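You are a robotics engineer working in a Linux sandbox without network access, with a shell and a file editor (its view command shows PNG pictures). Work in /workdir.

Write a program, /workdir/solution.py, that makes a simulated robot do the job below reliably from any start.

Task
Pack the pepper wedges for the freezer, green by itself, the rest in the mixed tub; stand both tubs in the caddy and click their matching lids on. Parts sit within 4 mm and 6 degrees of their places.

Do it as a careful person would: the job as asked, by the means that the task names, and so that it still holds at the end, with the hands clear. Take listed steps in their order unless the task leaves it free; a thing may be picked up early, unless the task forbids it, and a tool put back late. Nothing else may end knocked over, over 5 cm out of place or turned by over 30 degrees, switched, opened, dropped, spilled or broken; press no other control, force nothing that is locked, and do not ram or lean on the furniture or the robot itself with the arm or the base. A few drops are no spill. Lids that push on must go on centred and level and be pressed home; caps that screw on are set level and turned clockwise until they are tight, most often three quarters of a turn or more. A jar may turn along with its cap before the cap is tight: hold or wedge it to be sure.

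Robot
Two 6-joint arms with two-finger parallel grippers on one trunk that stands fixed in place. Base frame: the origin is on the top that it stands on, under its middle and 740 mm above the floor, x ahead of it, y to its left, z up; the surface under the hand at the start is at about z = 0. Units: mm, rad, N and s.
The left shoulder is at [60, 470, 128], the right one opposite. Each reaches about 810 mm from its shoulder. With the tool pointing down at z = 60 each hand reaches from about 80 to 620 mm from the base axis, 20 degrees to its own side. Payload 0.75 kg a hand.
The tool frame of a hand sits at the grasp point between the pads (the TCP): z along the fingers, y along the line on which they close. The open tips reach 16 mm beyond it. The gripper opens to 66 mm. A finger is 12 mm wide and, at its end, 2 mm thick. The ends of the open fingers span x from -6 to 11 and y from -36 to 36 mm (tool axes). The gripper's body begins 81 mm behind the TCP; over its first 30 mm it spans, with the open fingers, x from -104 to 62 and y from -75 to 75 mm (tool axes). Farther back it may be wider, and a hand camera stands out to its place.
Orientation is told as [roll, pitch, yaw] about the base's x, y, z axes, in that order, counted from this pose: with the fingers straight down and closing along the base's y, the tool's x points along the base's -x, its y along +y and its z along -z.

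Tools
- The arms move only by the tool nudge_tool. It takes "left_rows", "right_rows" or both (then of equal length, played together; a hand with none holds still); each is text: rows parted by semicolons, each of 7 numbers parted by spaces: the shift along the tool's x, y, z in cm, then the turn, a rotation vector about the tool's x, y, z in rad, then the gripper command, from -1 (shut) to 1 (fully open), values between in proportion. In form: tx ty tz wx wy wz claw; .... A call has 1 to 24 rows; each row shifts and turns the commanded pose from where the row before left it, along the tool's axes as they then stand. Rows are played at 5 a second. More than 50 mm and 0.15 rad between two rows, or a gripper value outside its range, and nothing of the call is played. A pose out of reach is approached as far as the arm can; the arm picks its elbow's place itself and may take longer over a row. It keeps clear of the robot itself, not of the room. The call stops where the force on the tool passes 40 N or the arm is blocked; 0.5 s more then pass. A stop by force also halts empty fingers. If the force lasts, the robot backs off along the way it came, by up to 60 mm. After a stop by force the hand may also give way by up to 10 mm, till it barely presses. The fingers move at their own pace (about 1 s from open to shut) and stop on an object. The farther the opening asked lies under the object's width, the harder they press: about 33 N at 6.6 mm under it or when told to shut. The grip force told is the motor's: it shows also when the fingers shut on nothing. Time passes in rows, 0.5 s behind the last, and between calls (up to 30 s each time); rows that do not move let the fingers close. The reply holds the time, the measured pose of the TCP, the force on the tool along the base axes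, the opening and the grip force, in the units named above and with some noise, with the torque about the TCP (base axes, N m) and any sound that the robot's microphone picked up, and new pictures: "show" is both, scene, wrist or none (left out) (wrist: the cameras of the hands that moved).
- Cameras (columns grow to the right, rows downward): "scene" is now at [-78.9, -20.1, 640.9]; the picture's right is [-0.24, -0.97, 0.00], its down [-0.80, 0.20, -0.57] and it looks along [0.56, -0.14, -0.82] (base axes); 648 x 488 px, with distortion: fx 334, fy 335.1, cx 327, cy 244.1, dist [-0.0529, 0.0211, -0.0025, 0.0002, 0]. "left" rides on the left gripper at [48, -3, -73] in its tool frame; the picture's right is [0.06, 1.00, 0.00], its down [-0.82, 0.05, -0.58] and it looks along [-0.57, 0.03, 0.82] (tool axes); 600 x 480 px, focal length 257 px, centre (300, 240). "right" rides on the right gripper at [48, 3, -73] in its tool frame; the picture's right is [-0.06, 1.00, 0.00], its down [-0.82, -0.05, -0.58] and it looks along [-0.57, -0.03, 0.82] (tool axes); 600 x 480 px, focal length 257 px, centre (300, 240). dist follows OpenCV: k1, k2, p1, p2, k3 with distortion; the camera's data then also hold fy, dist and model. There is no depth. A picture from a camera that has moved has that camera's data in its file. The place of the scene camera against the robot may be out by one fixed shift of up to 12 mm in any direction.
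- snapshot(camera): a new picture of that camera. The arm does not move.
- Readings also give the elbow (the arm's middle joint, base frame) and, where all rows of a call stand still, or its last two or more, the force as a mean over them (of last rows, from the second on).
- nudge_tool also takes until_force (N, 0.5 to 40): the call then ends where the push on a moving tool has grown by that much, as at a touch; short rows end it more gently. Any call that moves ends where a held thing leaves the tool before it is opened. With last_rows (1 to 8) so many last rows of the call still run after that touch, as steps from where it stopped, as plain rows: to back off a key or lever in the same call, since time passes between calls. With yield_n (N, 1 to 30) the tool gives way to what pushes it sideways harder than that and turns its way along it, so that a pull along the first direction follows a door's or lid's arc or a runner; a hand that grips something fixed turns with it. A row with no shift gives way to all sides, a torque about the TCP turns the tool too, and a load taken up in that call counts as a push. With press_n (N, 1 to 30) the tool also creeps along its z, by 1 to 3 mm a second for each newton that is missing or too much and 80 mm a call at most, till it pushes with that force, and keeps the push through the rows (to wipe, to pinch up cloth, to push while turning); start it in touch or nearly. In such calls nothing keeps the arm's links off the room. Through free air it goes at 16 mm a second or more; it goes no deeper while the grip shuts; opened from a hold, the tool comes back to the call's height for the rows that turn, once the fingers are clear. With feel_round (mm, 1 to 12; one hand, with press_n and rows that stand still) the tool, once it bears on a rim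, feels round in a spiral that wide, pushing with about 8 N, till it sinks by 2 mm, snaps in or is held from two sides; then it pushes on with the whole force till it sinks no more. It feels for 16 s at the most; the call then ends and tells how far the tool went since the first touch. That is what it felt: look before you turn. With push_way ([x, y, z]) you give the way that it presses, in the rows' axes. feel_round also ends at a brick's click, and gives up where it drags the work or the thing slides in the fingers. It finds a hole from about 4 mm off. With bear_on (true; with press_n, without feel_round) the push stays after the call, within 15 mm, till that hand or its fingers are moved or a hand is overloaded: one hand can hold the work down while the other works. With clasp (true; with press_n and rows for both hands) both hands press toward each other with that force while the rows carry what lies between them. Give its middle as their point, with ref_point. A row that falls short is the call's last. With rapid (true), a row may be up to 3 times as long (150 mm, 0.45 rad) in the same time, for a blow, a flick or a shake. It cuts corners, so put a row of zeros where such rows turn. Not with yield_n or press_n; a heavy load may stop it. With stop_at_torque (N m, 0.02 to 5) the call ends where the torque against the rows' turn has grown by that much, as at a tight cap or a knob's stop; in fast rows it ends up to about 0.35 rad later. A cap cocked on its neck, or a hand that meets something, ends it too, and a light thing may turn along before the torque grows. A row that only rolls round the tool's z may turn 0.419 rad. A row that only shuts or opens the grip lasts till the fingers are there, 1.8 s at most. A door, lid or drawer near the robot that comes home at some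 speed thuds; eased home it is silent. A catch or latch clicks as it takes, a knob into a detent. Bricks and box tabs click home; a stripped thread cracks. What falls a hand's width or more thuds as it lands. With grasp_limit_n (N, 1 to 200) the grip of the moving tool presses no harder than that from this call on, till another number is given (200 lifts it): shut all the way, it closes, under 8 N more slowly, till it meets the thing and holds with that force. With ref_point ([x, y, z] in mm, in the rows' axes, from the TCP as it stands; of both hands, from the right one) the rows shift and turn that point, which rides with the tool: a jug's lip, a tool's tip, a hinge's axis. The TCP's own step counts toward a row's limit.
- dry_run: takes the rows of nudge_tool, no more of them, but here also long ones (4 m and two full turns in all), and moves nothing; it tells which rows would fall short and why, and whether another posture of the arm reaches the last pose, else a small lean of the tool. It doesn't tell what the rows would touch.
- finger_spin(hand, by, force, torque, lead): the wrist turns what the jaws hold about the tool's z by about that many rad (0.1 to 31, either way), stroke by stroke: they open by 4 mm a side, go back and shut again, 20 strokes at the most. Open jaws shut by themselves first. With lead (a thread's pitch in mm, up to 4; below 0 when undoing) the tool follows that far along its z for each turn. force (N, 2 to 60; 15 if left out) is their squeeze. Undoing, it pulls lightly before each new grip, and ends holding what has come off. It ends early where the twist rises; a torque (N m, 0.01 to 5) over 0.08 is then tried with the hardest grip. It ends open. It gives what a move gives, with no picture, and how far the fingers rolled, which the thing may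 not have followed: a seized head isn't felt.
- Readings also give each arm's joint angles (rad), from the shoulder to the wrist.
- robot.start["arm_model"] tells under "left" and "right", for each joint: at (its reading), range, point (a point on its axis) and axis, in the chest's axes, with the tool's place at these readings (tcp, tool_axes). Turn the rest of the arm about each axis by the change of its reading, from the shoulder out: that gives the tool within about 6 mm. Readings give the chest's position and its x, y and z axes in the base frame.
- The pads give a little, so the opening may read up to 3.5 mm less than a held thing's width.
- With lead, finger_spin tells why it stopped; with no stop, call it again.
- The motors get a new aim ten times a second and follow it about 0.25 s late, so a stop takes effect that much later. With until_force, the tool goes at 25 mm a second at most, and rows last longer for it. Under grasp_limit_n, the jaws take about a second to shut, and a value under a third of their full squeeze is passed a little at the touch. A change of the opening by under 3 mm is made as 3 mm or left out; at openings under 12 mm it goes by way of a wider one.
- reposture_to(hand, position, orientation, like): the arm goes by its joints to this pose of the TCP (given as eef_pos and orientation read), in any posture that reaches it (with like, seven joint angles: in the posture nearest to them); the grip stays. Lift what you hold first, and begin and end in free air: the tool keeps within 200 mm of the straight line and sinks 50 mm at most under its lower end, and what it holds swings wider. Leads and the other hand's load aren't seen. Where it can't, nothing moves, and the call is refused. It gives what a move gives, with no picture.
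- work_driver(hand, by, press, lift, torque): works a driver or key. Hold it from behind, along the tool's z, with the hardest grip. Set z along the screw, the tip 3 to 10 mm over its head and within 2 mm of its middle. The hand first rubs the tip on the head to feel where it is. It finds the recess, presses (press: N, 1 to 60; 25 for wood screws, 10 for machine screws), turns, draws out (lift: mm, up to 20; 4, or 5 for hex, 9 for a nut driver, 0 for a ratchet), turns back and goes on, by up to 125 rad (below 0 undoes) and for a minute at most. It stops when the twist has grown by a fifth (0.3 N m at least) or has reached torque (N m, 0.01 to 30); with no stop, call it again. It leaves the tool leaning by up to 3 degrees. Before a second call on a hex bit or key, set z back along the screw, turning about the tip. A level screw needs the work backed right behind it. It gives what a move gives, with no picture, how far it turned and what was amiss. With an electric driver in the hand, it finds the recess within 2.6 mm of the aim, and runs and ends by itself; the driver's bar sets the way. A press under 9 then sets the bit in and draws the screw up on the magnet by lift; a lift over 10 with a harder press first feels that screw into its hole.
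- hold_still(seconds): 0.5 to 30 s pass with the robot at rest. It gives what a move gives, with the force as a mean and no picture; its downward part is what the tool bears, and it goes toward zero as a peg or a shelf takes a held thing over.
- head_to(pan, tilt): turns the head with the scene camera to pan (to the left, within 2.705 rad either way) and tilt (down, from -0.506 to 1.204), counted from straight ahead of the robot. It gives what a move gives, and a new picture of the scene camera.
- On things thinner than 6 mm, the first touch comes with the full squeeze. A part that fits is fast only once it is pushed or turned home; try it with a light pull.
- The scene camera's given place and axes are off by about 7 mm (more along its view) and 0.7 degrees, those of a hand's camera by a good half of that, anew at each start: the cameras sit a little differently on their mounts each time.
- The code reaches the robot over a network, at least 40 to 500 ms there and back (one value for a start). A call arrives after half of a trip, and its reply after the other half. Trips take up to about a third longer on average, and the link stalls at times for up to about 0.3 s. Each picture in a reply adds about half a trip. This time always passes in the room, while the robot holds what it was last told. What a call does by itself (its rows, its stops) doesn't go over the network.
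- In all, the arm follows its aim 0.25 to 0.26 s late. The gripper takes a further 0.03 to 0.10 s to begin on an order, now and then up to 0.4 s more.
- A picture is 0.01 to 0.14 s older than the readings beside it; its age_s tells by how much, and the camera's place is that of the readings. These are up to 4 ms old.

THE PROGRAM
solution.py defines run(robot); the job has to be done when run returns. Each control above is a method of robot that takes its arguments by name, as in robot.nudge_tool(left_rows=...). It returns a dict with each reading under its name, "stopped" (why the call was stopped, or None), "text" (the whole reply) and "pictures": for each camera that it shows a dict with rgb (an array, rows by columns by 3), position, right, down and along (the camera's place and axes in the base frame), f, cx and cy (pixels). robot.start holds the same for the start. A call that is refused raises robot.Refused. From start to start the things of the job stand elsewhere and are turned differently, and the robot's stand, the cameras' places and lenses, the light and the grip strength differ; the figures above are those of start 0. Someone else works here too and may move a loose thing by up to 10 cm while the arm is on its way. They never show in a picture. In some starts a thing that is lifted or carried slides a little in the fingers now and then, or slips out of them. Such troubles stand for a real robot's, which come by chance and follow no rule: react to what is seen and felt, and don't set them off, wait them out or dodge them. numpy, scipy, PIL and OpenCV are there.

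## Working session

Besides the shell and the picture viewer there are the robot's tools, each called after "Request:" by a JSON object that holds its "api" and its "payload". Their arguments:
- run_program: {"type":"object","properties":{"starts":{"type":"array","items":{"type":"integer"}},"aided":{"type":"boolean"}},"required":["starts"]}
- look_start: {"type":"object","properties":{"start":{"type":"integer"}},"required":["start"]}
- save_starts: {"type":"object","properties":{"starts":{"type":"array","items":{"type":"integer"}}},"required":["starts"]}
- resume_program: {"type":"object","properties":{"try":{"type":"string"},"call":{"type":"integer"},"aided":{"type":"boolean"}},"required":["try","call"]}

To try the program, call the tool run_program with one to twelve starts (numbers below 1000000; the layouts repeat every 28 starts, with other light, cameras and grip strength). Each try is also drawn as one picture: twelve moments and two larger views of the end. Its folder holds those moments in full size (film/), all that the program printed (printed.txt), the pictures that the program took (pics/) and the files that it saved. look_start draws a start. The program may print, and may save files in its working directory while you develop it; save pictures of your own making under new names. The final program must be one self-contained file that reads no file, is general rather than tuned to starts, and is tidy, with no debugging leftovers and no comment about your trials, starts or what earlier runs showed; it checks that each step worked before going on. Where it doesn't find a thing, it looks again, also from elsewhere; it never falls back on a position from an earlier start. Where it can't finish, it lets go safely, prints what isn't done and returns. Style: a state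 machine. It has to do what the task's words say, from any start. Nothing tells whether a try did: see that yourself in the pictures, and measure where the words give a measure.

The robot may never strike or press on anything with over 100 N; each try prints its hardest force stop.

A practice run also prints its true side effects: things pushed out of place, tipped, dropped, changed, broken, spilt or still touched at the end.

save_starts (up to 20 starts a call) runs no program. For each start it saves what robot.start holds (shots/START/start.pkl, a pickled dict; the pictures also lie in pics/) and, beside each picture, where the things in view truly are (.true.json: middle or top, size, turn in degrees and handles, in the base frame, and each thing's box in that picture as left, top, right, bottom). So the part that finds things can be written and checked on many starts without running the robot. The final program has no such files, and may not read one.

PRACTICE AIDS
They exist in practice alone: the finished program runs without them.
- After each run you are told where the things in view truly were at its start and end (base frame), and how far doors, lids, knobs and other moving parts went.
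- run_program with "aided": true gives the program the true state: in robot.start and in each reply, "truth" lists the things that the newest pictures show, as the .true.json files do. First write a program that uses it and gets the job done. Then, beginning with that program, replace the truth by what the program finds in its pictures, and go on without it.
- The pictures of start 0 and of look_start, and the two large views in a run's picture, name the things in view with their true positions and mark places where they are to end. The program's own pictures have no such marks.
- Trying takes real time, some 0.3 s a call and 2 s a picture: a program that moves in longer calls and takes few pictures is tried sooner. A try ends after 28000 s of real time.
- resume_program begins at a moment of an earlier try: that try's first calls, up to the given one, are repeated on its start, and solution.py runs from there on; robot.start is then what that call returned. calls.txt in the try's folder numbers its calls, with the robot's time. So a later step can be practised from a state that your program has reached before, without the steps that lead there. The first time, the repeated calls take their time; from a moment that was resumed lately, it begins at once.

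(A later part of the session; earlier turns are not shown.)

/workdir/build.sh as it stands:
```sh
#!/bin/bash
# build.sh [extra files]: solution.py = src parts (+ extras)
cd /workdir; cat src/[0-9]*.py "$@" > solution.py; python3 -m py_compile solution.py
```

```bash
cd /workdir && cat src/40_wedges.py src/50_table.py
```

```text
# ----------------------------------------------------------------------------- wedges

def wedge_skin():
    """Points on a wedge's skin. Its x runs from foot to foot, its y along it, and its z to its crown."""
    arc, sections = np.linspace(-1.45, 1.45, 11), [-12.3, 0, 8, 12.3]
    return np.vstack([np.c_[np.interp(y, sections, [15.4, 16.5, 15.6, 11.6]) * np.sin(arc), np.full_like(arc, y),
                            np.interp(y, sections, [13.0, 14.3, 14.5, 14.0]) * np.cos(arc) - 7.5]
                      for y in (-12.3, -6, 0, 4, 8, 12.3)])


def wedge_postures():
    """Ways to lie, each with a cost for how unusual it is: on its feet, on end, on its back, or leaning."""
    ways = [(0, 0, 0.0), (90, 0, 0.05), (-90, 0, 0.05), (180, 0, 0.3)]
    ways += [(tip, 0, 0.2) for tip in (-75, -60, -45, -30, -15, 15, 30, 45, 60, 75)]
    ways += [(0, roll, 0.15) for roll in (-20, -10, 10, 20)]
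    ways += [(tip, roll, 0.3) for tip in (-50, -20, 20, 50) for roll in (-20, 20)]
    yaws = [about_z(yaw) for yaw in np.radians(np.arange(0, 360, 5))]
    axes = [yaw @ Rotation.from_euler("xy", [tip, roll], degrees=True).as_matrix() for tip, roll, _ in ways for yaw in yaws]
    return np.array(axes), np.repeat([cost for _, _, cost in ways], len(yaws))


WEDGE_SKIN = wedge_skin()
POSTURE_AXES, POSTURE_COSTS = wedge_postures()


class Wedge:
    """A patch of pepper in a picture: its pixels, its colour and about where it lies."""

    def __init__(self, view, pixels, z):
        self.pixels, self.p = pixels, view.onto(pixels.mean(0), z)
        channels = view.channels[pixels[:, 1], pixels[:, 0]]
        self.colour = GREEN if np.percentile(greenness(channels), 80) > -0.08 else MIXED
        self.vividness = np.percentile(vividness(channels), 80)
        self.sight = Pose(view.camera.p, swing(UP, self.p - view.camera.p))
        self.distance = norm(self.p - view.camera.p)
        rays = view.rays(cv2.convexHull(pixels)[:, 0]) @ self.sight.R
        self.outline = (self.distance * rays[:, :2] / rays[:, 2:]).astype(np.float32)
        self.across = 2 * cv2.minEnclosingCircle(self.outline)[1]
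        self.area = cv2.contourArea(self.outline)
        self.whole = view.shows(pixels[:, None] + [[-2, -2], [-2, 2], [2, -2], [2, 2]]).mean() > 0.995
        self.pose, self.misfit = None, np.inf

    def fit(self, floor):
        """Finds the pose, resting at the floor's height, whose outline is most like the patch's."""
        directions = circle(32)[0][:, :2]
        seen = (self.outline @ directions.T).max(0) + self.distance / 150 * (0.35 if self.colour == GREEN else -0.45)
        corners = WEDGE_SKIN @ POSTURE_AXES.transpose(0, 2, 1) @ self.sight.R
        drawn = ((corners[..., :2] / (1 + corners[..., 2:] / self.distance)) @ directions.T).max(1)
        shifts = (seen - drawn) @ directions / (len(directions) / 2)
        rest = seen - drawn - shifts @ directions.T
        growth = np.clip((rest * drawn).sum(1) / (drawn * drawn).sum(1), -0.15, 0.15)
        misfit = np.sqrt(np.mean((rest - growth[:, None] * drawn) ** 2, 1))
        best = np.argmin(misfit + POSTURE_COSTS + 20 * growth ** 2)
        axes, ray = POSTURE_AXES[best], self.sight.R @ vec(shifts[best], self.distance)
        height = floor - (WEDGE_SKIN @ axes[2]).min() + 1
        self.p = self.sight.p + ray * (height - self.sight.p[2]) / ray[2]
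        self.pose, self.misfit = Pose(self.p, axes), misfit[best]


def find_wedges(view, z=12.0):
    """The patches of a wedge's size and colour. Patches of several wedges that touch are split."""
    vivid = (vividness(view.channels) > 0.33 + 5 / (view.rgb.max(-1) + 1)) & (view.clear > 0)
    vivid = cv2.morphologyEx(cv2.medianBlur(vivid.astype(np.uint8), 3), cv2.MORPH_CLOSE, np.ones((3, 3)))
    _, labels, boxes, _ = cv2.connectedComponentsWithStats(vivid)
    found = []
    for label in np.flatnonzero(boxes[1:, cv2.CC_STAT_AREA] >= 12) + 1:
        pixels = np.argwhere(labels == label)[:, ::-1].astype(np.int32)
        parts = [Wedge(view, pixels, z)]
        if parts[0].across > 92:
            continue
        channels = view.channels[pixels[:, 1], pixels[:, 0]]
        green, strong = greenness(channels) > -0.08, vividness(channels) > 0.9
        if parts[0].across > 53 and parts[0].area > 700 or min((green & strong).mean(), (~green & strong).mean()) > 0.12:
            features = np.c_[pixels, green * np.ptp(pixels, axis=0).max() / 2].astype(np.float32)
            groups = 2 if parts[0].area < 2000 else 3
            which = cv2.kmeans(features, groups, None, (cv2.TERM_CRITERIA_MAX_ITER, 20, 0), 3, cv2.KMEANS_PP_CENTERS)[1][:, 0]
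            parts = [Wedge(view, pixels[which == k], z) for k in range(groups)]
        found += [part for part in parts if part.area > 100 and part.vividness > 0.6
                  and (TABLE[0] < part.p[:2]).all() and (part.p[:2] < TABLE[1]).all()]
    return found


# ----------------------------------------------------------------------------- the table

TRUNK_RADIUS = 65.0
ARM_FOOT = (105.0, 30.0), (72.0, 200.0)     # radius and height of its plate and of its column
LOWEST_TRAVEL = 75


def hand_points(opening):
    """Points on the outside of a hand, in its own axes."""
    fingers = [[x + spread * k, side * (opening / 2 + 2 + 0.47 * k), TIP - k]
               for x, spread in ((8, 0.19), (-2, -0.345)) for side in (-1, 1) for k in (0, 16, 32, 50, 70)]
    body = [[x, y, z] for x in np.linspace(-104, 62, 5) for y in np.linspace(-75, 75, 5) for z in (-81, -130)]
    return np.array(fingers + body + [[70, 0, -58]], float)


def drum_gap(points, centre, radius, top):
    side, above = apart(points, centre) - radius, points[..., 2] - top
    return np.hypot(np.maximum(side, 0), np.maximum(above, 0)) + np.minimum(np.maximum(side, above), 0)


def leaflet_gap(points):
    x, y, z = np.moveaxis(points, -1, 0)
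    return np.max([(LEAFLET_SLOPE * z - x) / norm(LEAFLET_RISE), np.abs(y) - LEAFLET_WIDTH / 2, z - LEAFLET_HEIGHT, x - 200], 0)


class Table:
    """Where the things on the top were last seen."""

    def __init__(self, shoulders):
        self.posts = [(vec(0, 0), TRUNK_RADIUS, 700.0)] + [(p, radius, top) for p in shoulders for radius, top in ARM_FOOT]
        self.board, self.caddy = Board(), Caddy()
        self.tubs, self.lids = ({colour: kind(colour) for colour in COLOURS} for kind in (Tub, Lid))
        self.vessels = [*self.tubs.values(), *self.lids.values()]
        self.things = [self.board, self.caddy] + self.vessels
        self.leaflets, self.wedges = [], []

    def hide_leaflets(self, view):
        for leaflet in self.leaflets:
            face = leaflet.of(LEAFLET_FACE)
            ahead = face[unit(face - view.camera.p) @ view.camera.R[:, 2] > 0.42]
            if len(ahead) > 2:
                view.hide(ahead, 1)

    def loose_wedges(self, view):
        """The wedges in a picture that lie outside the tubs."""
        vessels = [thing for thing in self.vessels if thing.pose]
        if view.tool is None:
            for thing in vessels:
                view.hide(thing.pose.of(thing.hull), 1)
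        return [wedge for wedge in find_wedges(view) if all(apart(wedge.p, thing.pose.p) > 45 for thing in vessels)
                and all(leaflet_gap(leaflet.inv().of(wedge.p)) > -10 for leaflet in self.leaflets)]

    def lies_on_top(self, view, wedge):
        """Whether a patch has wood, the board or the caddy round it, as a printed picture has not."""
        ring = wedge.p * [1, 1, 0] + 36 * circle(24)[0]
        channels = view.sample(view.channels, view.project(ring))
        return ((channels[:, WARM] > 0.45) & (vividness(channels) < 0.3) | (self.floor(ring) > 0)).mean() > 0.3

    def floor(self, points, margin=0.0):
        """The height of the board, the caddy's plate or the top under the points."""
        height = np.zeros(np.shape(points)[:-1])
        for slab in (self.caddy, self.board):
            if slab.pose:
                height = np.where(slab.holds(points, margin), slab.height, height)
        return height

    def room(self, points, skip=()):
        """How far each point is from the nearest thing that stands up from the top."""
        drums = self.posts + [(wedge.p, 16, wedge.p[2] + 10) for wedge in self.wedges if wedge not in skip]
        drums += [(thing.pose.of([x, 0, 0]), radius, thing.pose.p[2] + top)
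                  for thing in self.things if thing.pose and thing not in skip for x, radius, top in thing.drums]
        return np.min([drum_gap(points, *drum) for drum in drums] + [leaflet_gap(L.inv().of(points)) - 8 for L in self.leaflets], 0)

    def crowding(self, points, wanted, skip=()):
        """A cost for having less room round the points than is wanted."""
        return (2.5 * max(1 - self.room(points, skip).min() / wanted, 0)) ** 2

    def free_spots(self, radius, skip=()):
        """Places with a flat floor and nothing standing within the radius."""
        grid = np.array([[x, y, 0.0] for x in range(120, 480, 10) for y in range(-480, 220, 10)])
        grid[:, 2] = self.floor(grid)
        flat = self.floor(grid, 0.7 * radius) == self.floor(grid, -0.7 * radius)
        return grid[flat & (grid[:, 2] != WELL_FLOOR) & (self.room(grid * [1, 1, 0], skip) > radius)]

    def route(self, arm, goal, points, skip=(), shun=None):
        """Poses that lead up, over and down to the goal, by the shortest way that leaves room round
        the points of the hand and its load, and does not pass over the shunned place."""
        begin, plans = arm.pose, []
        inward = -np.sign(arm.shoulder[1])
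        stops = [arm.shoulder + r * heading(inward * angle) for r in (250, 340, 430) for angle in (0, 0.3, 0.6, 0.85, 1.1)]
        for height in range(LOWEST_TRAVEL, 200, 15):
            first, last = (pose.shifted(max(height - pose.p[2], 0) * UP) for pose in (begin, goal))
            if apart(begin.p, goal.p) < 30 and height == LOWEST_TRAVEL:
                plans.append([begin, goal])
            plans.append([first, last])
            plans += [[first] + [Pose(vec(stop[:2], height), about_z(arm.outward(stop) - arm.outward(pose.p)) @ pose.R)
                                 for pose in (begin, goal)] + [last] for stop in stops]

        def length(plan):
            corners = np.array([pose.p for pose in [begin] + plan + [goal]])
            return norm(np.diff(corners, axis=0) * [1, 1, 2], axis=1).sum() + 20 * len(plan)

        def spare(plan):
            path = plan[:1] + [pose for a, b in zip(plan, plan[1:]) for pose in arm.line(a, b, 25)]
            room = self.room(np.array([pose.of(points) for pose in path]), skip).min(1)
            if shun is not None:
                room = np.minimum(room, [max(apart(pose.p, shun) - TUB_RIM, 8) for pose in path])
            room -= 30 * np.array([arm.overtwisted(pose) for pose in path])
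            ends = [self.room(pose.shifted(150 * UP - pose.p * UP).of(points), skip).min() for pose in (begin, goal)]
            return room.min() - min(18, min(ends) - 3)

        best, most = None, -np.inf
        for plan in sorted(plans, key=length):
            margin = spare(plan)
            if margin > most:
                best, most = plan, margin
            if most >= 0:
                break
        return best + [goal] if best[-1].p[2] > goal.p[2] else best
```

```bash
cd /workdir && cat src/60_grasps.py && cat dev/hook.py
```

```text
# ----------------------------------------------------------------------------- choosing poses

# The wedge's axis to close along, the pads' place on its z, the tips' height over the floor, and a cost.
WEDGE_GRIPS = (1, 3.0, 4.5, 0.0), (0, -3.5, 3.0, 0.9), (2, 1.0, 3.5, 2.5)
PITCHES = 0.0, -0.14, 0.14, -0.28, 0.28, -0.42, 0.42
TURNS = np.radians(np.arange(0, 360, 15))


def cheapest(options):
    """The option with the least cost, which each holds in its first place."""
    return min(options, key=lambda option: option[0])


def easiest(arm, options):
    """The pose of the cheapest option, the turn from where the hand is counted in."""
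    return cheapest([(cost + arm.detour(pose), pose) for cost, pose in options])[1]


def viewpoint(arm, table, place, height, points, skip=(), aside=0.0):
    """A pose above a place, from which the hand's camera shows it, with the hand turned aside by about so much."""
    options = []
    for twist in np.arange(-2.7, 2.71, 0.3):
        for back in (0, 25, 50):
            p = vec(place[:2], height) + back * unit(vec(300, arm.shoulder[1] / 2, 0) - place * [1, 1, 0])
            pose = arm.within_reach(Pose(p, hand_axes(arm.outward(place) + twist)))
            cost = arm.strain(pose) + table.crowding(pose.of(points), 30, skip) + back / 15
            options.append((cost + max(aside - abs(twist), 0), pose))
    return cheapest(options)[1]


def lean_needed(arm, place):
    return arm.within_reach(Pose(vec(place[:2], 45), hand_axes(arm.outward(place)))).lean


def tip_points(*widths):
    return np.array([[x, side * width / 2, TIP] for x in (-2, 8) for side in (-1, 1) for width in widths])


def over_floor(table, pose, points, height):
    """The pose, moved along the fingers till the lowest of its points is so high over its floor."""
    points = pose.of(points)
    return pose * Pose([0, 0, (table.floor(points, 4) + height - points[:, 2]).max() / pose.R[2, 2]])


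def wedge_grasp(arm, table, wedge, failed):
    """The best pose to take a wedge from, and the opening for it. It shuns ways of closing that have failed."""
    skin, options = wedge.pose.of(WEDGE_SKIN), []
    for axis, offset, height, cost in WEDGE_GRIPS:
        way = wedge.pose.R[:, axis]
        if abs(way[2]) > 0.65:
            continue
        across = unit(way * [1, 1, 0])
        middle, extent = wedge.pose.of([0, 0, offset]), skin @ across
        middle += across * ((extent.min() + extent.max()) / 2 - middle @ across)
        cost += 6 * way[2] ** 2 + 0.8 * sum(abs(across @ earlier) > 0.9 for earlier in failed)
        for flip in (-1, 1):
            pose = arm.within_reach(Pose(vec(middle[:2], 45), hand_axes(bearing(across) + flip * np.pi / 2)))
            pose = pose.shifted(vec(middle[:2], wedge.p[2]) - pose.of([PAD, 0, TIP - 6]))
            for spare in (18, 10):
                width = np.ptp(extent)
                grasp = over_floor(table, pose, tip_points(width, width + spare + 4), height)
                bite = skin[:, 2].max() - grasp.of(tip_points(width))[:, 2].reshape(2, 2).mean(0).max()
                total = cost + (18 - spare) / 10 + (max(10 - bite, 0) / (3 if axis else 2)) ** 2
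                total += arm.strain(grasp) + arm.detour(grasp) + table.crowding(grasp.of(hand_points(width + spare)), 9, [wedge])
                options.append((total, grasp, width + spare))
    return cheapest(options)[1:]


def release_in_tub(arm, table, tub, covered, opening):
    """A pose with the fingers in a tub, clear of its wall and beside the wedges already in it, or else above them."""
    options, points, yaw = [], hand_points(opening), yaw_and_lean(arm.pose.R)[0]
    for aside in (0, -0.5, 0.5, -1.0, 1.0):
        axes = arm.within_reach(Pose(tub.pose.p + 45 * UP, hand_axes(yaw + aside))).R
        for x in range(-24, 25, 4):
            for y in range(-12, 13, 6):
                tips = tub.pose.p + axes @ [x, y, 0] * [1, 1, 0]
                beneath = (apart(covered, tips) < 19).sum()
                pose = Pose(tips + (29 + min(beneath / 2, 13)) * UP - axes @ [PAD, 0, TIP], axes)
                inside = tub.pose.inv().of(pose.of(points))
                inside = inside[inside[:, 2] < TUB_HEIGHT + 6]
                room = (tub_radius(inside[:, 2]) - apart(inside, vec(0, 0))).min()
                options.append((max(7 - room, 0) + beneath / 15 - min(abs(x), 20) / 10 + abs(aside) / 3, pose))
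    options.sort(key=lambda option: option[0])
    return cheapest([(cost + arm.strain(pose) + table.crowding(pose.of(points), 16, [tub]), pose) for cost, pose in options[:60]])[1]


def tub_hold(flip, pitch):
    """The hand's pose in a tub's axes, with the wall between the pads."""
    taper = np.arctan2(TUB_RIM - TUB_FOOT, TUB_HEIGHT)
    axes = turn([0, taper, 0]) @ hand_axes(flip * np.pi / 2, [0, pitch, 0])
    return Pose(vec(tub_radius(45) - 1, 0, 45) - axes @ [PAD, 0, 6], axes)


def lid_hold(pitch):
    """The hand's pose in a lid's axes, with the handle between the pads."""
    axes = hand_axes(0, [0, pitch, 0])
    return Pose(vec(0, 0, LID_SKIRT + 10 + 5 * abs(pitch)) - axes @ [PAD, 0, TIP - 6], axes)


def turned_options(arm, table, thing, pose, hold, turns=TURNS):
    """(cost, pose) for the hand that holds a round thing at a pose, turned each way."""
    hands = [pose.spun(angle) * hold for angle in turns]
    return [(arm.strain(hand) + table.crowding(hand.of(hand_points(30)), 16, [thing]), hand) for hand in hands]


# ===== dev instrumentation (not part of the final program) =====
import pickle as _pk, time as _tm, traceback as _tb
np.set_printoptions(linewidth=200,suppress=True,precision=1)
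_LOG=[]; _T={}; _VERB=True
def _P(*a):
    if _VERB: print(*a)
def _truth(name,near=None):
    c=[t for t in _T.get('now',[]) if name in t['name']]
    if near is not None: c.sort(key=lambda t:apart(t['centre'],near))
    return c[0] if c else None
def _wrap(cls,name,after=None,before=None):
    f=getattr(cls,name)
    def g(self,*a,**k):
        b=before and before(self,*a,**k)
        r=f(self,*a,**k)
        if after: after(self,r,b,*a,**k)
        return r
    g.__name__=name; setattr(cls,name,g)
def _call(self,r,b,name,**k):
    _T['n']=_T.get('n',0)+1
    if r.get('truth'): _T['now']=r['truth']
    _LOG.append(dict(state=_T.get('state'),n=_T['n'],name=name,args=k,reply={a:v for a,v in r.items() if a!='pictures'}))
    if r.get('stopped') or r.get('heard'): _P('   !',_T['n'],name,r.get('stopped'),r.get('heard'))
_wrap(Link,'call',_call)
for _n in 'survey measure search pick_wedge relay_wedge drop_wedge pick_tub set_tub sight_tub pick_lid press_lid check_lid recover put_down withdraw'.split():
    _wrap(Job,_n,before=lambda self,_n=_n:_T.update(state=_n) or print(f"[{_T.get('n',0)}] t={self.link.now['t']:.0f} {_n} {self.arm.side}",(self.wedge.colour,self.wedge.p) if _n=='pick_wedge' else ''))
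def _follow(self,r,b,goals,*a,**k):
    _LOG[-1]['follow']=(self.side,goals[-1].p,goals[-1].R,self.pose.p,self.pose.R,b)
    _P(f'     {_T["n"]} to',goals[-1].p,len(goals),'miss',self.pose.p-goals[-1].p,'%.1f'%np.degrees(norm(turn_of(self.pose.R@goals[-1].R.T))),'lean %.0f tw %.1f'%(np.degrees(goals[-1].lean),self.twist(goals[-1])),'F',self.reading('force'))
_wrap(Arm,'follow',_follow,lambda self,*a,**k:self.pose.p)
_wrap(Arm,'grip',lambda self,r,b,*a,**k:_P('     grip',a,r))
_wrap(Arm,'press',lambda self,r,b,*a:_P('     press',a,r,'moved',self.pose.p-b,'F',self.reading('force')),lambda self,*a:self.pose.p)
_wrap(Arm,'level',lambda self,r,b,view,fit,*a:_P('     level tilt',np.degrees(self.sightings[-1][3:6]),'rise %.1f'%self.sightings[-1][6],'trust %.0f'%(self.sightings[-1][2]/1000),'merit %.2f'%fit.merit))
def _sight(self,r,b,view,thing):
    t=_truth({'board':'board','caddy':'caddy'}.get(thing.name,'lid' if 'lid' in thing.name else thing.name.replace(' tub',' pepper tub')),thing.pose.p)
    _P('     sight',thing.name,r,thing.pose.p,t and thing.pose.p[:2]-t['centre'][:2],'merit %.2f'%(_T['fit'].merit if _T['fit'] else -1),'askew'*thing.askew)
_wrap(Job,'sight',_sight)
_wrap(Thing,'find',lambda self,r,b,view:_T.update(fit=r))
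_wrap(Caddy,'refit',lambda self,r,b,view:_P('     caddy refit',r and (r.pose.p-self.pose.p,'%.2f'%r.merit)))
_wrap(Arm,'look',lambda self,r,b:_LOG[-1].update(look=dict(tool=(r.tool.p,r.tool.R),camera=(r.camera.p,r.camera.R),mm=self.mount_merit)))
def _rec(self,r,b,view):
    w=self.wedge; t=_truth('wedge',w.p)
    _P('     wedge',w.p,'axis z %.1f crown z %.1f misfit %.1f'%(w.pose.R[2,1],w.pose.R[2,2],w.misfit),t and (w.p-t['centre'],t['foot_top_z']))
_wrap(Job,'recognise',_rec)
def _refit(self,r,b,view):
    d=b.inv()*self.load.held; _P('     load shift',d.p,np.degrees(turn_of(d.R)))
_wrap(Job,'refit_load',_refit,lambda self,view:self.load.held)
def _survey(self,r,b):
    _P('     wedges',[(w.colour[0],*np.round(w.p[:2]).astype(int).tolist(),_truth('wedge',w.p) and int(apart(w.p,_truth('wedge',w.p)['centre']))) for w in self.table.wedges],'leaflets',[L.p[:2] for L in self.table.leaflets])
_wrap(Job,'survey',_survey)
import builtins as _bi
_OUT=[]
def print(*a):
    s=' '.join(map(str,a)); _OUT.append(s)
    if s.startswith(('Setback','Done','Not done','Traceback')): _bi.print(f"[{_T.get('n')} {_T.get('state')}]",s[:2000 if s[0]=='T' else 170])
def run(robot):
    t0=_tm.process_time(); job=Job(robot)
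    try: job.run()
    except Exception: print(_tb.format_exc())
    _bi.print('calls',_T['n'],'t',job.link.now['t'],'cpu %.0f'%(_tm.process_time()-t0))
    open('trace.txt','w').write('\n'.join(_OUT))
    _pk.dump(_LOG,open('log.pkl','wb'))
```

```bash
cd /workdir && cat src/70_job.py
```

```text
# ----------------------------------------------------------------------------- the job

WEDGES_EACH = 3         # by the leaflet
HEAD_PANS, HEAD_TILT = (-0.2, -0.65, 0.3), 0.95
SOFT_GRIP, FIRM_GRIP = 6, 200
MOST_SETBACKS, MOST_SEARCHES, MOST_TRIES = 8, 3, 5


def camera_error(view, places, pixels):
    """The shift and turn of a camera under which known places fall on their pixels."""
    given = view.camera

    def error(change):
        return Pose(12 * change[:3], turn(0.014 * change[3:]))

    def misses(change):
        view.camera = given * error(change)
        return np.r_[(view.project(places) - pixels).ravel() / 2, change / 1.5]

    change = least_squares(misses, np.zeros(6), loss="soft_l1").x
    view.camera = given
    return error(change)


class Load:
    """What a hand holds: the thing, its pose in the hand's axes, and the width at which it was gripped."""

    def __init__(self, arm, thing):
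        self.thing, self.held, self.width = thing, arm.pose.inv() * thing.pose, arm.opening
        self.is_wedge = isinstance(thing, Wedge)

    @property
    def points(self):
        return self.held.of(WEDGE_SKIN if self.is_wedge else self.thing.hull)


class Job:
    """The state machine. Each state is a method that does one step, checks it and gives the next state."""

    def __init__(self, robot):
        self.link = Link(robot)
        self.left, self.right = Arm(self.link, "left"), Arm(self.link, "right")
        self.table = Table([self.left.shoulder, self.right.shoulder])
        self.arm, self.load, self.wedge, self.colour = self.right, None, None, GREEN
        self.packed = {colour: 0 for colour in COLOURS}
        self.tries = []     # where the taking of a wedge has been tried in vain, and along which line
        self.scene_error, self.landmarks = None, {}
        self.lid_hand, self.lid_pitch = None, 0.0
        self.surveyed, self.searches, self.setbacks = False, 0, 0

    def run(self):
        state = self.survey
        while state:
            try:
                state = state()
            except (Setback, self.link.robot.Refused) as trouble:
                print(f"Setback: {trouble}")
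                self.setbacks += 1
                state = (self.recover if self.setbacks <= MOST_SETBACKS else
                         self.withdraw if self.setbacks <= MOST_SETBACKS + 3 else self.report)

    # ------------------------------------------------------------------------- moving and looking

    @property
    def points(self):
        """Points round the working hand and its load."""
        opening = max(self.arm.opening, (self.arm.claw + 1) * FULL_OPENING / 2)
        return np.vstack([hand_points(opening)] + ([self.load.points] if self.load else []))

    @property
    def carried(self):
        return [self.load.thing] if self.load else []

    def travel(self, goal):
        wedge = self.load and self.load.is_wedge and self.load.thing
        shun = next((tub.pose.p for tub in self.table.tubs.values() if wedge and tub.colour != wedge.colour), None)
        self.arm.follow(self.table.route(self.arm, goal, self.points, self.carried, shun), 30 if self.load else 45)

    def park(self):
        home = Pose([280, np.sign(self.arm.shoulder[1]) * 490, 260], hand_axes(0))
        if self.arm.miss(home) > 30:
            self.travel(home)

    def use(self, arm):
        """Makes an arm the working one, the other being out of its way."""
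        self.arm = self.left if arm is self.right else self.right
        self.park()
        self.arm = arm

    def look(self):
        view = self.arm.look()
        self.table.hide_leaflets(view)
        if self.load and self.load.is_wedge:
            view.hide(view.tool.of(self.load.points), 14)
        return view

    def look_from_above(self, place, height, aside=0.0):
        self.travel(viewpoint(self.arm, self.table, place, height, self.points, self.carried, aside))
        return self.look()

    def sight(self, view, thing):
        """Notes a thing's pose from a hand's picture. Tells whether it shows, and close enough to be exact."""
        fit = thing.find(view)
        if not fit:
            return False
        if apart(fit.pose.p, view.tool.p) > 85:
            thing.note(view, fit)
            return False
        if thing.askew:
            floor = float(self.table.floor(fit.pose.p))
            thing.move_to(fit.pose)
            if fit.pose.lean < 0.07 and abs(fit.pose.p[2] - floor) < 6:
                thing.put(standing(fit.pose.of(thing.middle * UP), floor, fit.pose.yaw))
        else:
            thing.move_to((fit.pose if thing.z else self.arm.level(view, fit)).upright(thing.middle))
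        return True

    def inspect(self, thing, height):
        """Goes above a thing, following it if it has been moved, and gives the picture that shows it."""
        higher = 0
        for _ in range(4):
            place = thing.pose.p
            view = self.look_from_above(place, height + higher + 45 * thing.askew, higher / 30)
            if self.sight(view, thing):
                return view
            higher = 0 if apart(place, thing.pose.p) > 10 else higher + 40
        raise self.miss_of(thing)

    def miss_of(self, thing):
        if thing.base:
            thing.lose(thing.pose)
        return Setback(f"the {thing.name} is not where it was")

    def approach(self, update, plan, standoff):
        """Takes the open hand to the grasp that plan() gives, once it still holds after
        update(view) has had a picture from just before it."""
        for looks in range(5):
            grasp = plan()
            if looks and self.arm.miss(grasp * Pose([0, 0, -standoff])) < 12:
                self.arm.follow([grasp * Pose([0, 0, -standoff / 2])], 20)
                self.arm.settle(grasp * Pose([0, 0, -standoff / 2]), 2.8)
                self.arm.land(grasp)
                return
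            self.travel(grasp * Pose([0, 0, -standoff]))
            update(self.look())
        raise Setback("the grasp keeps shifting")

    def take(self, thing, least, most):
        """Lifts a thing clear, if the fingers have shut on it at a likely width."""
        self.surveyed = False
        if not least < self.arm.opening < most:
            raise Setback(f"the fingers have shut at {self.arm.opening:.0f} mm")
        self.load = Load(self.arm, thing)
        self.arm.rise(30, 12)
        self.check_load()

    def check_load(self):
        if self.arm.opening < self.load.width / 3:
            raise Setback("the load has slipped out")

    def refit_load(self, view):
        """Measures how the load lies in the fingers."""
        load = self.load
        guesses = [view.tool * Pose([0, 0, slid]) * load.held for slid in (0, 8)]
        fit = max((fit_outline(view, load.thing.shape, guess, [6, 6, 6, 0.1, 0.1, 0.001], (14, 10, 8, 6, 4, 3, 2, 2))
                   for guess in guesses), key=lambda fit: fit.merit)
        if fit.merit < 0.25:
            raise Setback(f"the {load.thing.name} does not show in the hand as it should")
        load.held = view.tool.inv() * fit.pose

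    def let_go(self, spare, rise):
        """Opens a little, lest the fingertips drag what they touch, and wider as the hand draws back."""
        opening = self.arm.opening
        self.arm.grip(opening + 8)
        self.load = None
        self.arm.spread(opening + spare)
        self.arm.follow([self.arm.pose * Pose([0, 0, -rise])], 15)

    # ------------------------------------------------------------------------- states: finding things

    def survey(self):
        """Finds everything with the head's camera, both hands out of the way."""
        table = self.table
        self.use(self.right)
        self.park()
        missing, wedges = [thing for thing in table.things if not thing.base], None
        for pan in HEAD_PANS:
            picture = self.link.call("head_to", pan=pan, tilt=HEAD_TILT)["pictures"]["scene"]
            if self.landmarks and not self.scene_error:
                self.scene_error = self.register(View(picture))
            view = View(picture)
            view.camera = view.camera * (self.scene_error or Pose([0, 0, 0]))
            found = find_leaflets(view)
            table.leaflets = found + [old for old in table.leaflets if all(apart(old.p, new.p) > 300 for new in found)]
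            table.hide_leaflets(view)
            for thing in list(missing):
                fit = thing.find(view)
                if fit:
                    thing.note(view, fit)
                    missing.remove(thing)
            for lid in table.lids.values():
                if lid.base and table.caddy not in missing and not lid.fills_place(view):
                    lid.lose(lid.pose)
            if wedges is None:
                wedges = [wedge for wedge in table.loose_wedges(view) if table.lies_on_top(view, wedge)]
            if table.leaflets and not missing:
                break
        table.wedges, self.surveyed = wedges, True
        for thing in missing:
            thing.askew = thing in table.vessels and bool(thing.pose)
        if any(not thing.pose for thing in table.things[1:]):
            return self.search if self.searches < MOST_SEARCHES else self.withdraw
        return self.choose if self.scene_error else self.measure

    def register(self, view):
        """How the head's camera is out, going by the places that the hands have measured."""
        self.table.hide_leaflets(view)
        fits = [(place, thing.find(view)) for thing, place in self.landmarks.items()]
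        pairs = [(place, view.project(fit.pose.p)) for place, fit in fits if fit and apart(place, fit.pose.p) < 45]
        return camera_error(view, *map(np.array, zip(*pairs))) if pairs else Pose([0, 0, 0])

    def measure(self):
        """Looks at the large things from close by, which also shows how the arms' readings are out."""
        for thing in (self.table.board, self.table.caddy, *self.table.tubs.values()):
            if thing.pose and thing not in self.landmarks:
                self.use(self.left if thing is self.table.board else self.right)
                self.inspect(thing, 135)
                self.landmarks[thing] = thing.pose.p
        return self.survey

    def search(self):
        """Looks for what is missing from all over the table, with the hands' cameras."""
        table, self.searches = self.table, self.searches + 1
        for arm, places in ((self.left, ((200, 280), (380, 200), (200, 60))),
                            (self.right, ((200, -80), (380, -100), (250, -300), (460, -450)))):
            self.use(arm)
            arm.spread(FULL_OPENING)
            for place in places:
                view = self.look_from_above(vec(place, 0), 160 + 30 * self.searches, 0.8 * (self.searches - 1))
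                for thing in table.things:
                    fit = not thing.pose and thing.find(view)
                    if fit:
                        thing.note(view, fit)
                table.wedges += [wedge for wedge in table.loose_wedges(view) if wedge.whole and apart(wedge.p, view.tool.p) < 220
                                 and table.lies_on_top(view, wedge) and all(apart(wedge.p, other.p) > 35 for other in table.wedges)]
        return self.choose if self.scene_error else self.survey

    def failed_at(self, place):
        return [line for there, line in self.tries if apart(there, place) < 25]

    def choose(self):
        """Picks the next step: the wedges first, then the tubs, then the lids."""
        table = self.table
        wedges = [wedge for wedge in table.wedges if not table.lids[wedge.colour].base and len(self.failed_at(wedge.p)) < MOST_TRIES]
        if wedges:
            direct = [wedge for wedge in wedges if lean_needed(self.right, wedge.p) < max(0.17, lean_needed(self.left, wedge.p) + 0.07)]
            far = [wedge for wedge in wedges if wedge not in direct]
            relay = far and (not direct or self.arm is self.left and self.relay_spot() is not None)
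            self.wedge = max(far if relay else direct,
                             key=lambda wedge: table.room(wedge.p * [1, 1, 0], [wedge]) - 40 * len(self.failed_at(wedge.p)))
            self.use(self.left if relay else self.right)
            return self.pick_wedge
        if not self.surveyed:
            return self.survey
        if min(self.packed.values()) < WEDGES_EACH and self.searches < 2 and not table.caddy.riders:
            return self.search
        self.use(self.right)
        for self.colour in COLOURS:
            if not table.tubs[self.colour].base:
                return self.pick_tub
        for self.colour in COLOURS:
            if not table.lids[self.colour].base:
                return self.pick_lid if table.lids[self.colour].askew else self.sight_tub
        return self.withdraw

    # ------------------------------------------------------------------------- states: wedges

    def pick_wedge(self):
        arm, table = self.arm, self.table
        failed, line = self.failed_at(self.wedge.p), np.zeros(3)
        self.tries.append((self.wedge.p, line))

        def plan():
            grasp, opening = wedge_grasp(arm, table, self.wedge, failed)
            line[:] = grasp.R[:, 1]
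            arm.spread(opening)
            return grasp

        arm.spread(46)
        self.recognise(self.look_from_above(self.wedge.p, 105, 0.8 * len(failed)))
        self.approach(self.recognise, plan, 42)
        table.wedges.remove(self.wedge)
        width = np.ptp(self.wedge.pose.of(WEDGE_SKIN) @ arm.pose.R[:, 1])
        for _ in range(2):
            if arm.grip(0, SOFT_GRIP) < width + 4:
                break
            arm.rise(2)     # the tips may drag on the floor
        self.take(self.wedge, 3.5, 39)
        self.tries.pop()
        return self.drop_wedge if arm is self.right else self.relay_wedge

    def recognise(self, view):
        """Finds the wanted wedge, those round it and the board in a hand's picture."""
        table, wanted = self.table, self.wedge
        board = table.board.refit(view) or table.board.find(view)
        if board and board.shown > 0.3 and board.errors[:3].max() < 2:
            table.board.move_to(standing(self.arm.level(view, board).p, 0, board.pose.yaw))
        seen = [wedge for wedge in table.loose_wedges(view) if wedge.whole and apart(wedge.p, wanted.p) < 130]
        table.wedges.remove(wanted)
        for wedge in seen:
            wedge.fit(table.floor(wedge.p + 9 * circle(8)[0]).mean())
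        seen = [wedge for wedge in seen if wedge.misfit < 2.5]
        table.wedges = [old for old in table.wedges if all(apart(old.p, new.p) > 22 for new in seen)] + seen
        self.wedge = min(seen, key=lambda wedge: apart(wedge.p, wanted.p) + 10 * (wedge.colour != wanted.colour), default=None)
        if not self.wedge or apart(self.wedge.p, wanted.p) > 35:
            raise Setback("a wedge is not where it was")

    def relay_spot(self):
        """A free place that both arms reach, on the board if there is one, or None."""
        spots = self.table.free_spots(34, self.carried)
        costs = sum(np.maximum(apart(spots, arm.shoulder) - 540, 0) / scale for arm, scale in ((self.right, 10), (self.left, 15)))
        costs = costs + np.maximum(205 - spots[:, 0], 0) / 12 + (spots[:, 2] == 0) + apart(spots, vec(250, 0)) / 100
        return spots[np.argmin(costs)] if len(spots) and costs.min() < 8 else None

    def lay_wedge(self, pose):
        """Lays the wedge on the floor under a pose of the hand."""
        goal = over_floor(self.table, pose, np.vstack([self.load.points, tip_points(self.load.width) + 3 * UP]), 1.5)
        self.travel(goal.shifted(25 * UP))
        self.arm.land(goal)
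        self.check_load()
        self.load.thing.p = goal.of(self.load.held.p)
        self.table.wedges.append(self.load.thing)
        self.let_go(14, 35)

    def relay_wedge(self):
        """Lays the wedge down where the right hand can take it, turned to suit that hand."""
        spot = self.relay_spot()
        if spot is None:
            raise Setback("there is no free place to hand a wedge over")
        poses = [self.arm.within_reach(Pose(spot + 20 * UP, hand_axes(self.right.outward(spot) + yaw))) for yaw in (0, np.pi)]
        self.lay_wedge(min(poses, key=self.arm.strain))
        return self.choose

    def drop_wedge(self):
        arm, colour = self.arm, self.load.thing.colour
        tub = self.table.tubs[colour]
        before = tub.contents(self.inspect(tub, 125))
        goal = release_in_tub(arm, self.table, tub, before, self.load.width + 8)
        arm.settle(goal * Pose([0, 0, -38]), 3.5)
        arm.follow([goal], 14)
        self.check_load()
        self.let_go(8, 125 - goal.p[2])
        view = self.look()
        self.sight(view, tub)
        if len(tub.contents(view)) < len(before) + 8:
            raise Setback(f"the wedge does not show in the {tub.name}")
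        self.packed[colour] += 1
        return self.choose

    # ------------------------------------------------------------------------- states: tubs

    def in_well(self, tub):
        return not tub.askew and apart(self.table.caddy.wells, tub.pose.p).min() < 9 and abs(tub.pose.p[2] - WELL_FLOOR) < 7

    def pick_tub(self):
        arm, table, tub = self.arm, self.table, self.table.tubs[self.colour]

        def update(view):
            if not self.sight(view, tub):
                raise self.miss_of(tub)

        def plan():
            return easiest(arm, [(cost + 2.0 * (apart(inside, hand.of([PAD, 0, TIP])) < 18).any(), hand)
                                 for cost, hand in turned_options(arm, table, tub, tub.pose, hold)])

        arm.spread(40)
        self.inspect(table.caddy, 135)
        inside = tub.contents(self.inspect(tub, 125))
        if self.in_well(tub):
            tub.put(standing(tub.pose.p, WELL_FLOOR), table.caddy)
            return self.choose
        ends = tub.pose, standing(table.caddy.well(self.colour), WELL_FLOOR)
        holds = [(8 * pitch ** 2, tub_hold(flip, pitch)) for flip in (-1, 1) for pitch in PITCHES]
        hold = cheapest([(cost + sum(cheapest(turned_options(arm, table, tub, end, hold))[0] for end in ends), hold)
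                         for cost, hold in holds])[1]
        arm.spread(28)
        self.approach(update, plan, 45)
        arm.grip(0, FIRM_GRIP)
        self.take(tub, 0.7, 6)
        return self.set_tub

    def carry_to(self, place):
        """The pose of the hand in which its load stands at a place."""
        load = self.load
        return easiest(self.arm, turned_options(self.arm, self.table, load.thing,
                                                standing(place, place[2], (self.arm.pose * load.held).yaw), load.held.inv()))

    def set_tub(self):
        arm, caddy, tub = self.arm, self.table.caddy, self.load.thing
        for looks in range(5):
            goal = self.carry_to(caddy.well(tub.colour))
            if looks and arm.miss(goal.shifted(34 * UP)) < 10:
                break
            self.travel(goal.shifted(34 * UP))
            view = self.look()
            self.refit_load(view)
            view.doubt = 2, 0.012
            fit = caddy.refit(view)
            if not fit:
                raise self.miss_of(caddy)
            caddy.move_to(fit.pose.upright(RING_HEIGHT / 2))
        arm.settle(goal.shifted(25 * UP), 1.8, 12)
        arm.follow([goal.shifted(4 * UP)], 8)
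        arm.press(3, 1.4)
        self.check_load()
        if arm.pose.p[2] - goal.p[2] > 8:
            raise Setback(f"the {tub.name} does not sink into its well")
        tub.put(standing(caddy.well(tub.colour), WELL_FLOOR), caddy)
        self.let_go(18, 40)
        arm.spread(40)
        self.inspect(tub, 125)
        if not self.in_well(tub):
            raise self.miss_of(tub)
        return self.choose

    # ------------------------------------------------------------------------- states: lids

    def sight_tub(self):
        """Measures the tub from the pose in which the hand will come back with the lid."""
        arm, table, tub = self.arm, self.table, self.table.tubs[self.colour]
        arm.spread(50)
        for looks in range(5):
            seat = standing(tub.pose.p, tub.pose.p[2] + LID_SEAT, table.caddy.pose.yaw)
            options = [(cost + arm.detour(hand) + 8 * pitch ** 2 + 6 * (quarter % 2), hand.shifted(22 * UP), pitch) for pitch in PITCHES
                       for quarter, (cost, hand) in enumerate(turned_options(arm, table, tub, seat, lid_hold(pitch), TURNS[::6]))]
            _, hover, self.lid_pitch = cheapest(options)
            if looks and arm.miss(hover) < 10:
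                self.lid_hand = arm.pose
                return self.pick_lid
            self.travel(hover)
            if not self.sight(self.look(), tub):
                self.inspect(tub, 150)
        raise self.miss_of(tub)

    def pick_lid(self):
        """Takes the lid by its handle. One that lies askew or far off is first put down in a better place."""
        arm, table, lid = self.arm, self.table, self.table.lids[self.colour]

        def update(view):
            if not self.sight(view, lid):
                raise self.miss_of(lid)
            lid.align(view)

        def plan():
            return easiest(arm, [(cost + 5 * (pitch != self.lid_pitch) + 8 * pitch ** 2, arm.within_reach(hand, 0)) for pitch in PITCHES
                                 for cost, hand in turned_options(arm, table, lid, lid.pose, lid_hold(pitch), (0, np.pi))])

        arm.spread(40)
        was_askew = lid.askew
        lid.align(self.inspect(lid, 95))
        if was_askew and not lid.askew:
            return self.choose
        arm.spread(34)
        self.approach(update, plan, 44)
        lid.pose = lid.pose.spun(bearing(-arm.pose.R[:, 0] @ lid.pose.R))
        arm.grip(0, FIRM_GRIP)
        self.take(lid, 8, 16)
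        planned = norm(turn_of(self.load.held.R @ lid_hold(self.lid_pitch).R)) < 0.1
        return self.press_lid if planned and not was_askew else self.put_down

    def press_lid(self):
        """Lowers the lid onto the tub and presses it home. If it rides on the rim, it is tried a little to each side."""
        arm, lid = self.arm, self.load.thing
        tub = self.table.tubs[lid.colour]
        self.travel(self.lid_hand)
        for shift in [0 * UP, *(2.5 * circle(6)[0][[0, 3, 1, 4, 2, 5]])]:
            self.refit_load(self.look())
            seat = standing(tub.pose.p + shift, tub.pose.p[2] + LID_SEAT, (self.lid_hand * self.load.held).yaw)
            goal, self.link.clicked = seat * self.load.held.inv(), False
            arm.lower(goal.shifted(9 * UP))
            arm.follow([goal.shifted(2 * UP)], 5)
            self.check_load()
            for force, seconds, lowest, highest in ((5, 1, -4, 8), (15, 2, -4, 4), (28, 2, -4, 3)):
                if not self.link.clicked and lowest < arm.pose.p[2] - goal.p[2] < highest:
                    arm.press(force, seconds)
            sunk = goal.p[2] - arm.pose.p[2]
            arm.relax()
            if self.link.clicked:
                lid.put(seat, tub)
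                self.let_go(14, 40)
                return self.check_lid
            arm.follow([goal.shifted(22 * UP)], 12)
            if sunk > 4:
                raise Setback(f"the {tub.name} is not under its lid")
        raise Setback(f"the {lid.name} does not click on")

    def check_lid(self):
        lid = self.table.lids[self.colour]
        self.arm.spread(40)
        self.arm.follow([self.lid_hand.shifted(35 * UP)])
        fit = best_fit(self.look(), lid.shape, [lid.pose], lid.least, askew=True)
        if not fit or abs(fit.pose.p[2] - lid.pose.p[2]) > 7 or fit.pose.lean > 0.1:
            raise self.miss_of(lid)
        return self.choose

    # ------------------------------------------------------------------------- states: trouble, and the end

    def recover(self):
        """Puts down what the hand still holds and gets it clear."""
        arm, load, self.surveyed = self.arm, self.load, False
        if load and arm.grip(0) > load.width / 3:
            return self.put_down
        if load and not load.is_wedge:
            load.thing.lose(arm.pose * load.held)
        self.load = None
        if arm.pose.p[2] < 95:
            self.let_go(10, 95 - arm.pose.p[2])
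        return self.survey

    def put_down(self):
        arm, table, load = self.arm, self.table, self.load
        spots = table.free_spots(34 if load.is_wedge else 70, self.carried)
        if not len(spots):
            raise Setback("there is no free place to put a thing down")
        reach = apart(spots, arm.shoulder)
        awkward = np.abs(reach - np.clip(reach, 230, 500)) + np.maximum(200 - spots[:, 0], 0) + 5 * spots[:, 2]
        spot = spots[np.argmin(apart(spots, arm.pose.p) + 3 * awkward)]
        if load.is_wedge:
            self.lay_wedge(viewpoint(arm, table, spot, 20, self.points, self.carried))
        else:
            self.travel(self.carry_to(spot).shifted(35 * UP))
            self.refit_load(self.look())
            goal = self.carry_to(spot)
            arm.follow([goal.shifted(20 * UP), goal.shifted(4 * UP)], 10)
            arm.press(3, 1.4)
            load.thing.put(standing(spot, spot[2], (goal * load.held).yaw))
            self.let_go(14, 45)
        return self.survey

    def withdraw(self):
        """Lowers what is still held till it touches, lets go, and takes both hands away."""
        if self.load:
            self.arm.press(3, 5)
            self.let_go(14, 45)
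        self.use(self.right)
        self.park()
        return self.report

    def report(self):
        table = self.table
        undone = [f"{len(table.wedges)} wedges lie loose"] * bool(table.wedges)
        undone += [f"only {count} wedges were seen into the {colour} tub" for colour, count in self.packed.items() if count < WEDGES_EACH]
        undone += [f"the {tub.name} is not in the caddy" for tub in table.tubs.values() if not tub.base]
        undone += [f"the {lid.name} is not on" for lid in table.lids.values() if not lid.base]
        print("Not done: " + "; ".join(undone) if undone else "Done: both tubs are packed, in the caddy and shut.")


def run(robot):
    Job(robot).run()
```

```bash
cd /workdir && ./build.sh dev/hook.py && nproc && ls runs
```

```text
2
003_start3
004_start0
005_start0
006_start0
007_start0
008_start0
009_start19
010_start19
010_start26
011_start26
012_start26
013_start0
014_start0
015_start0
```

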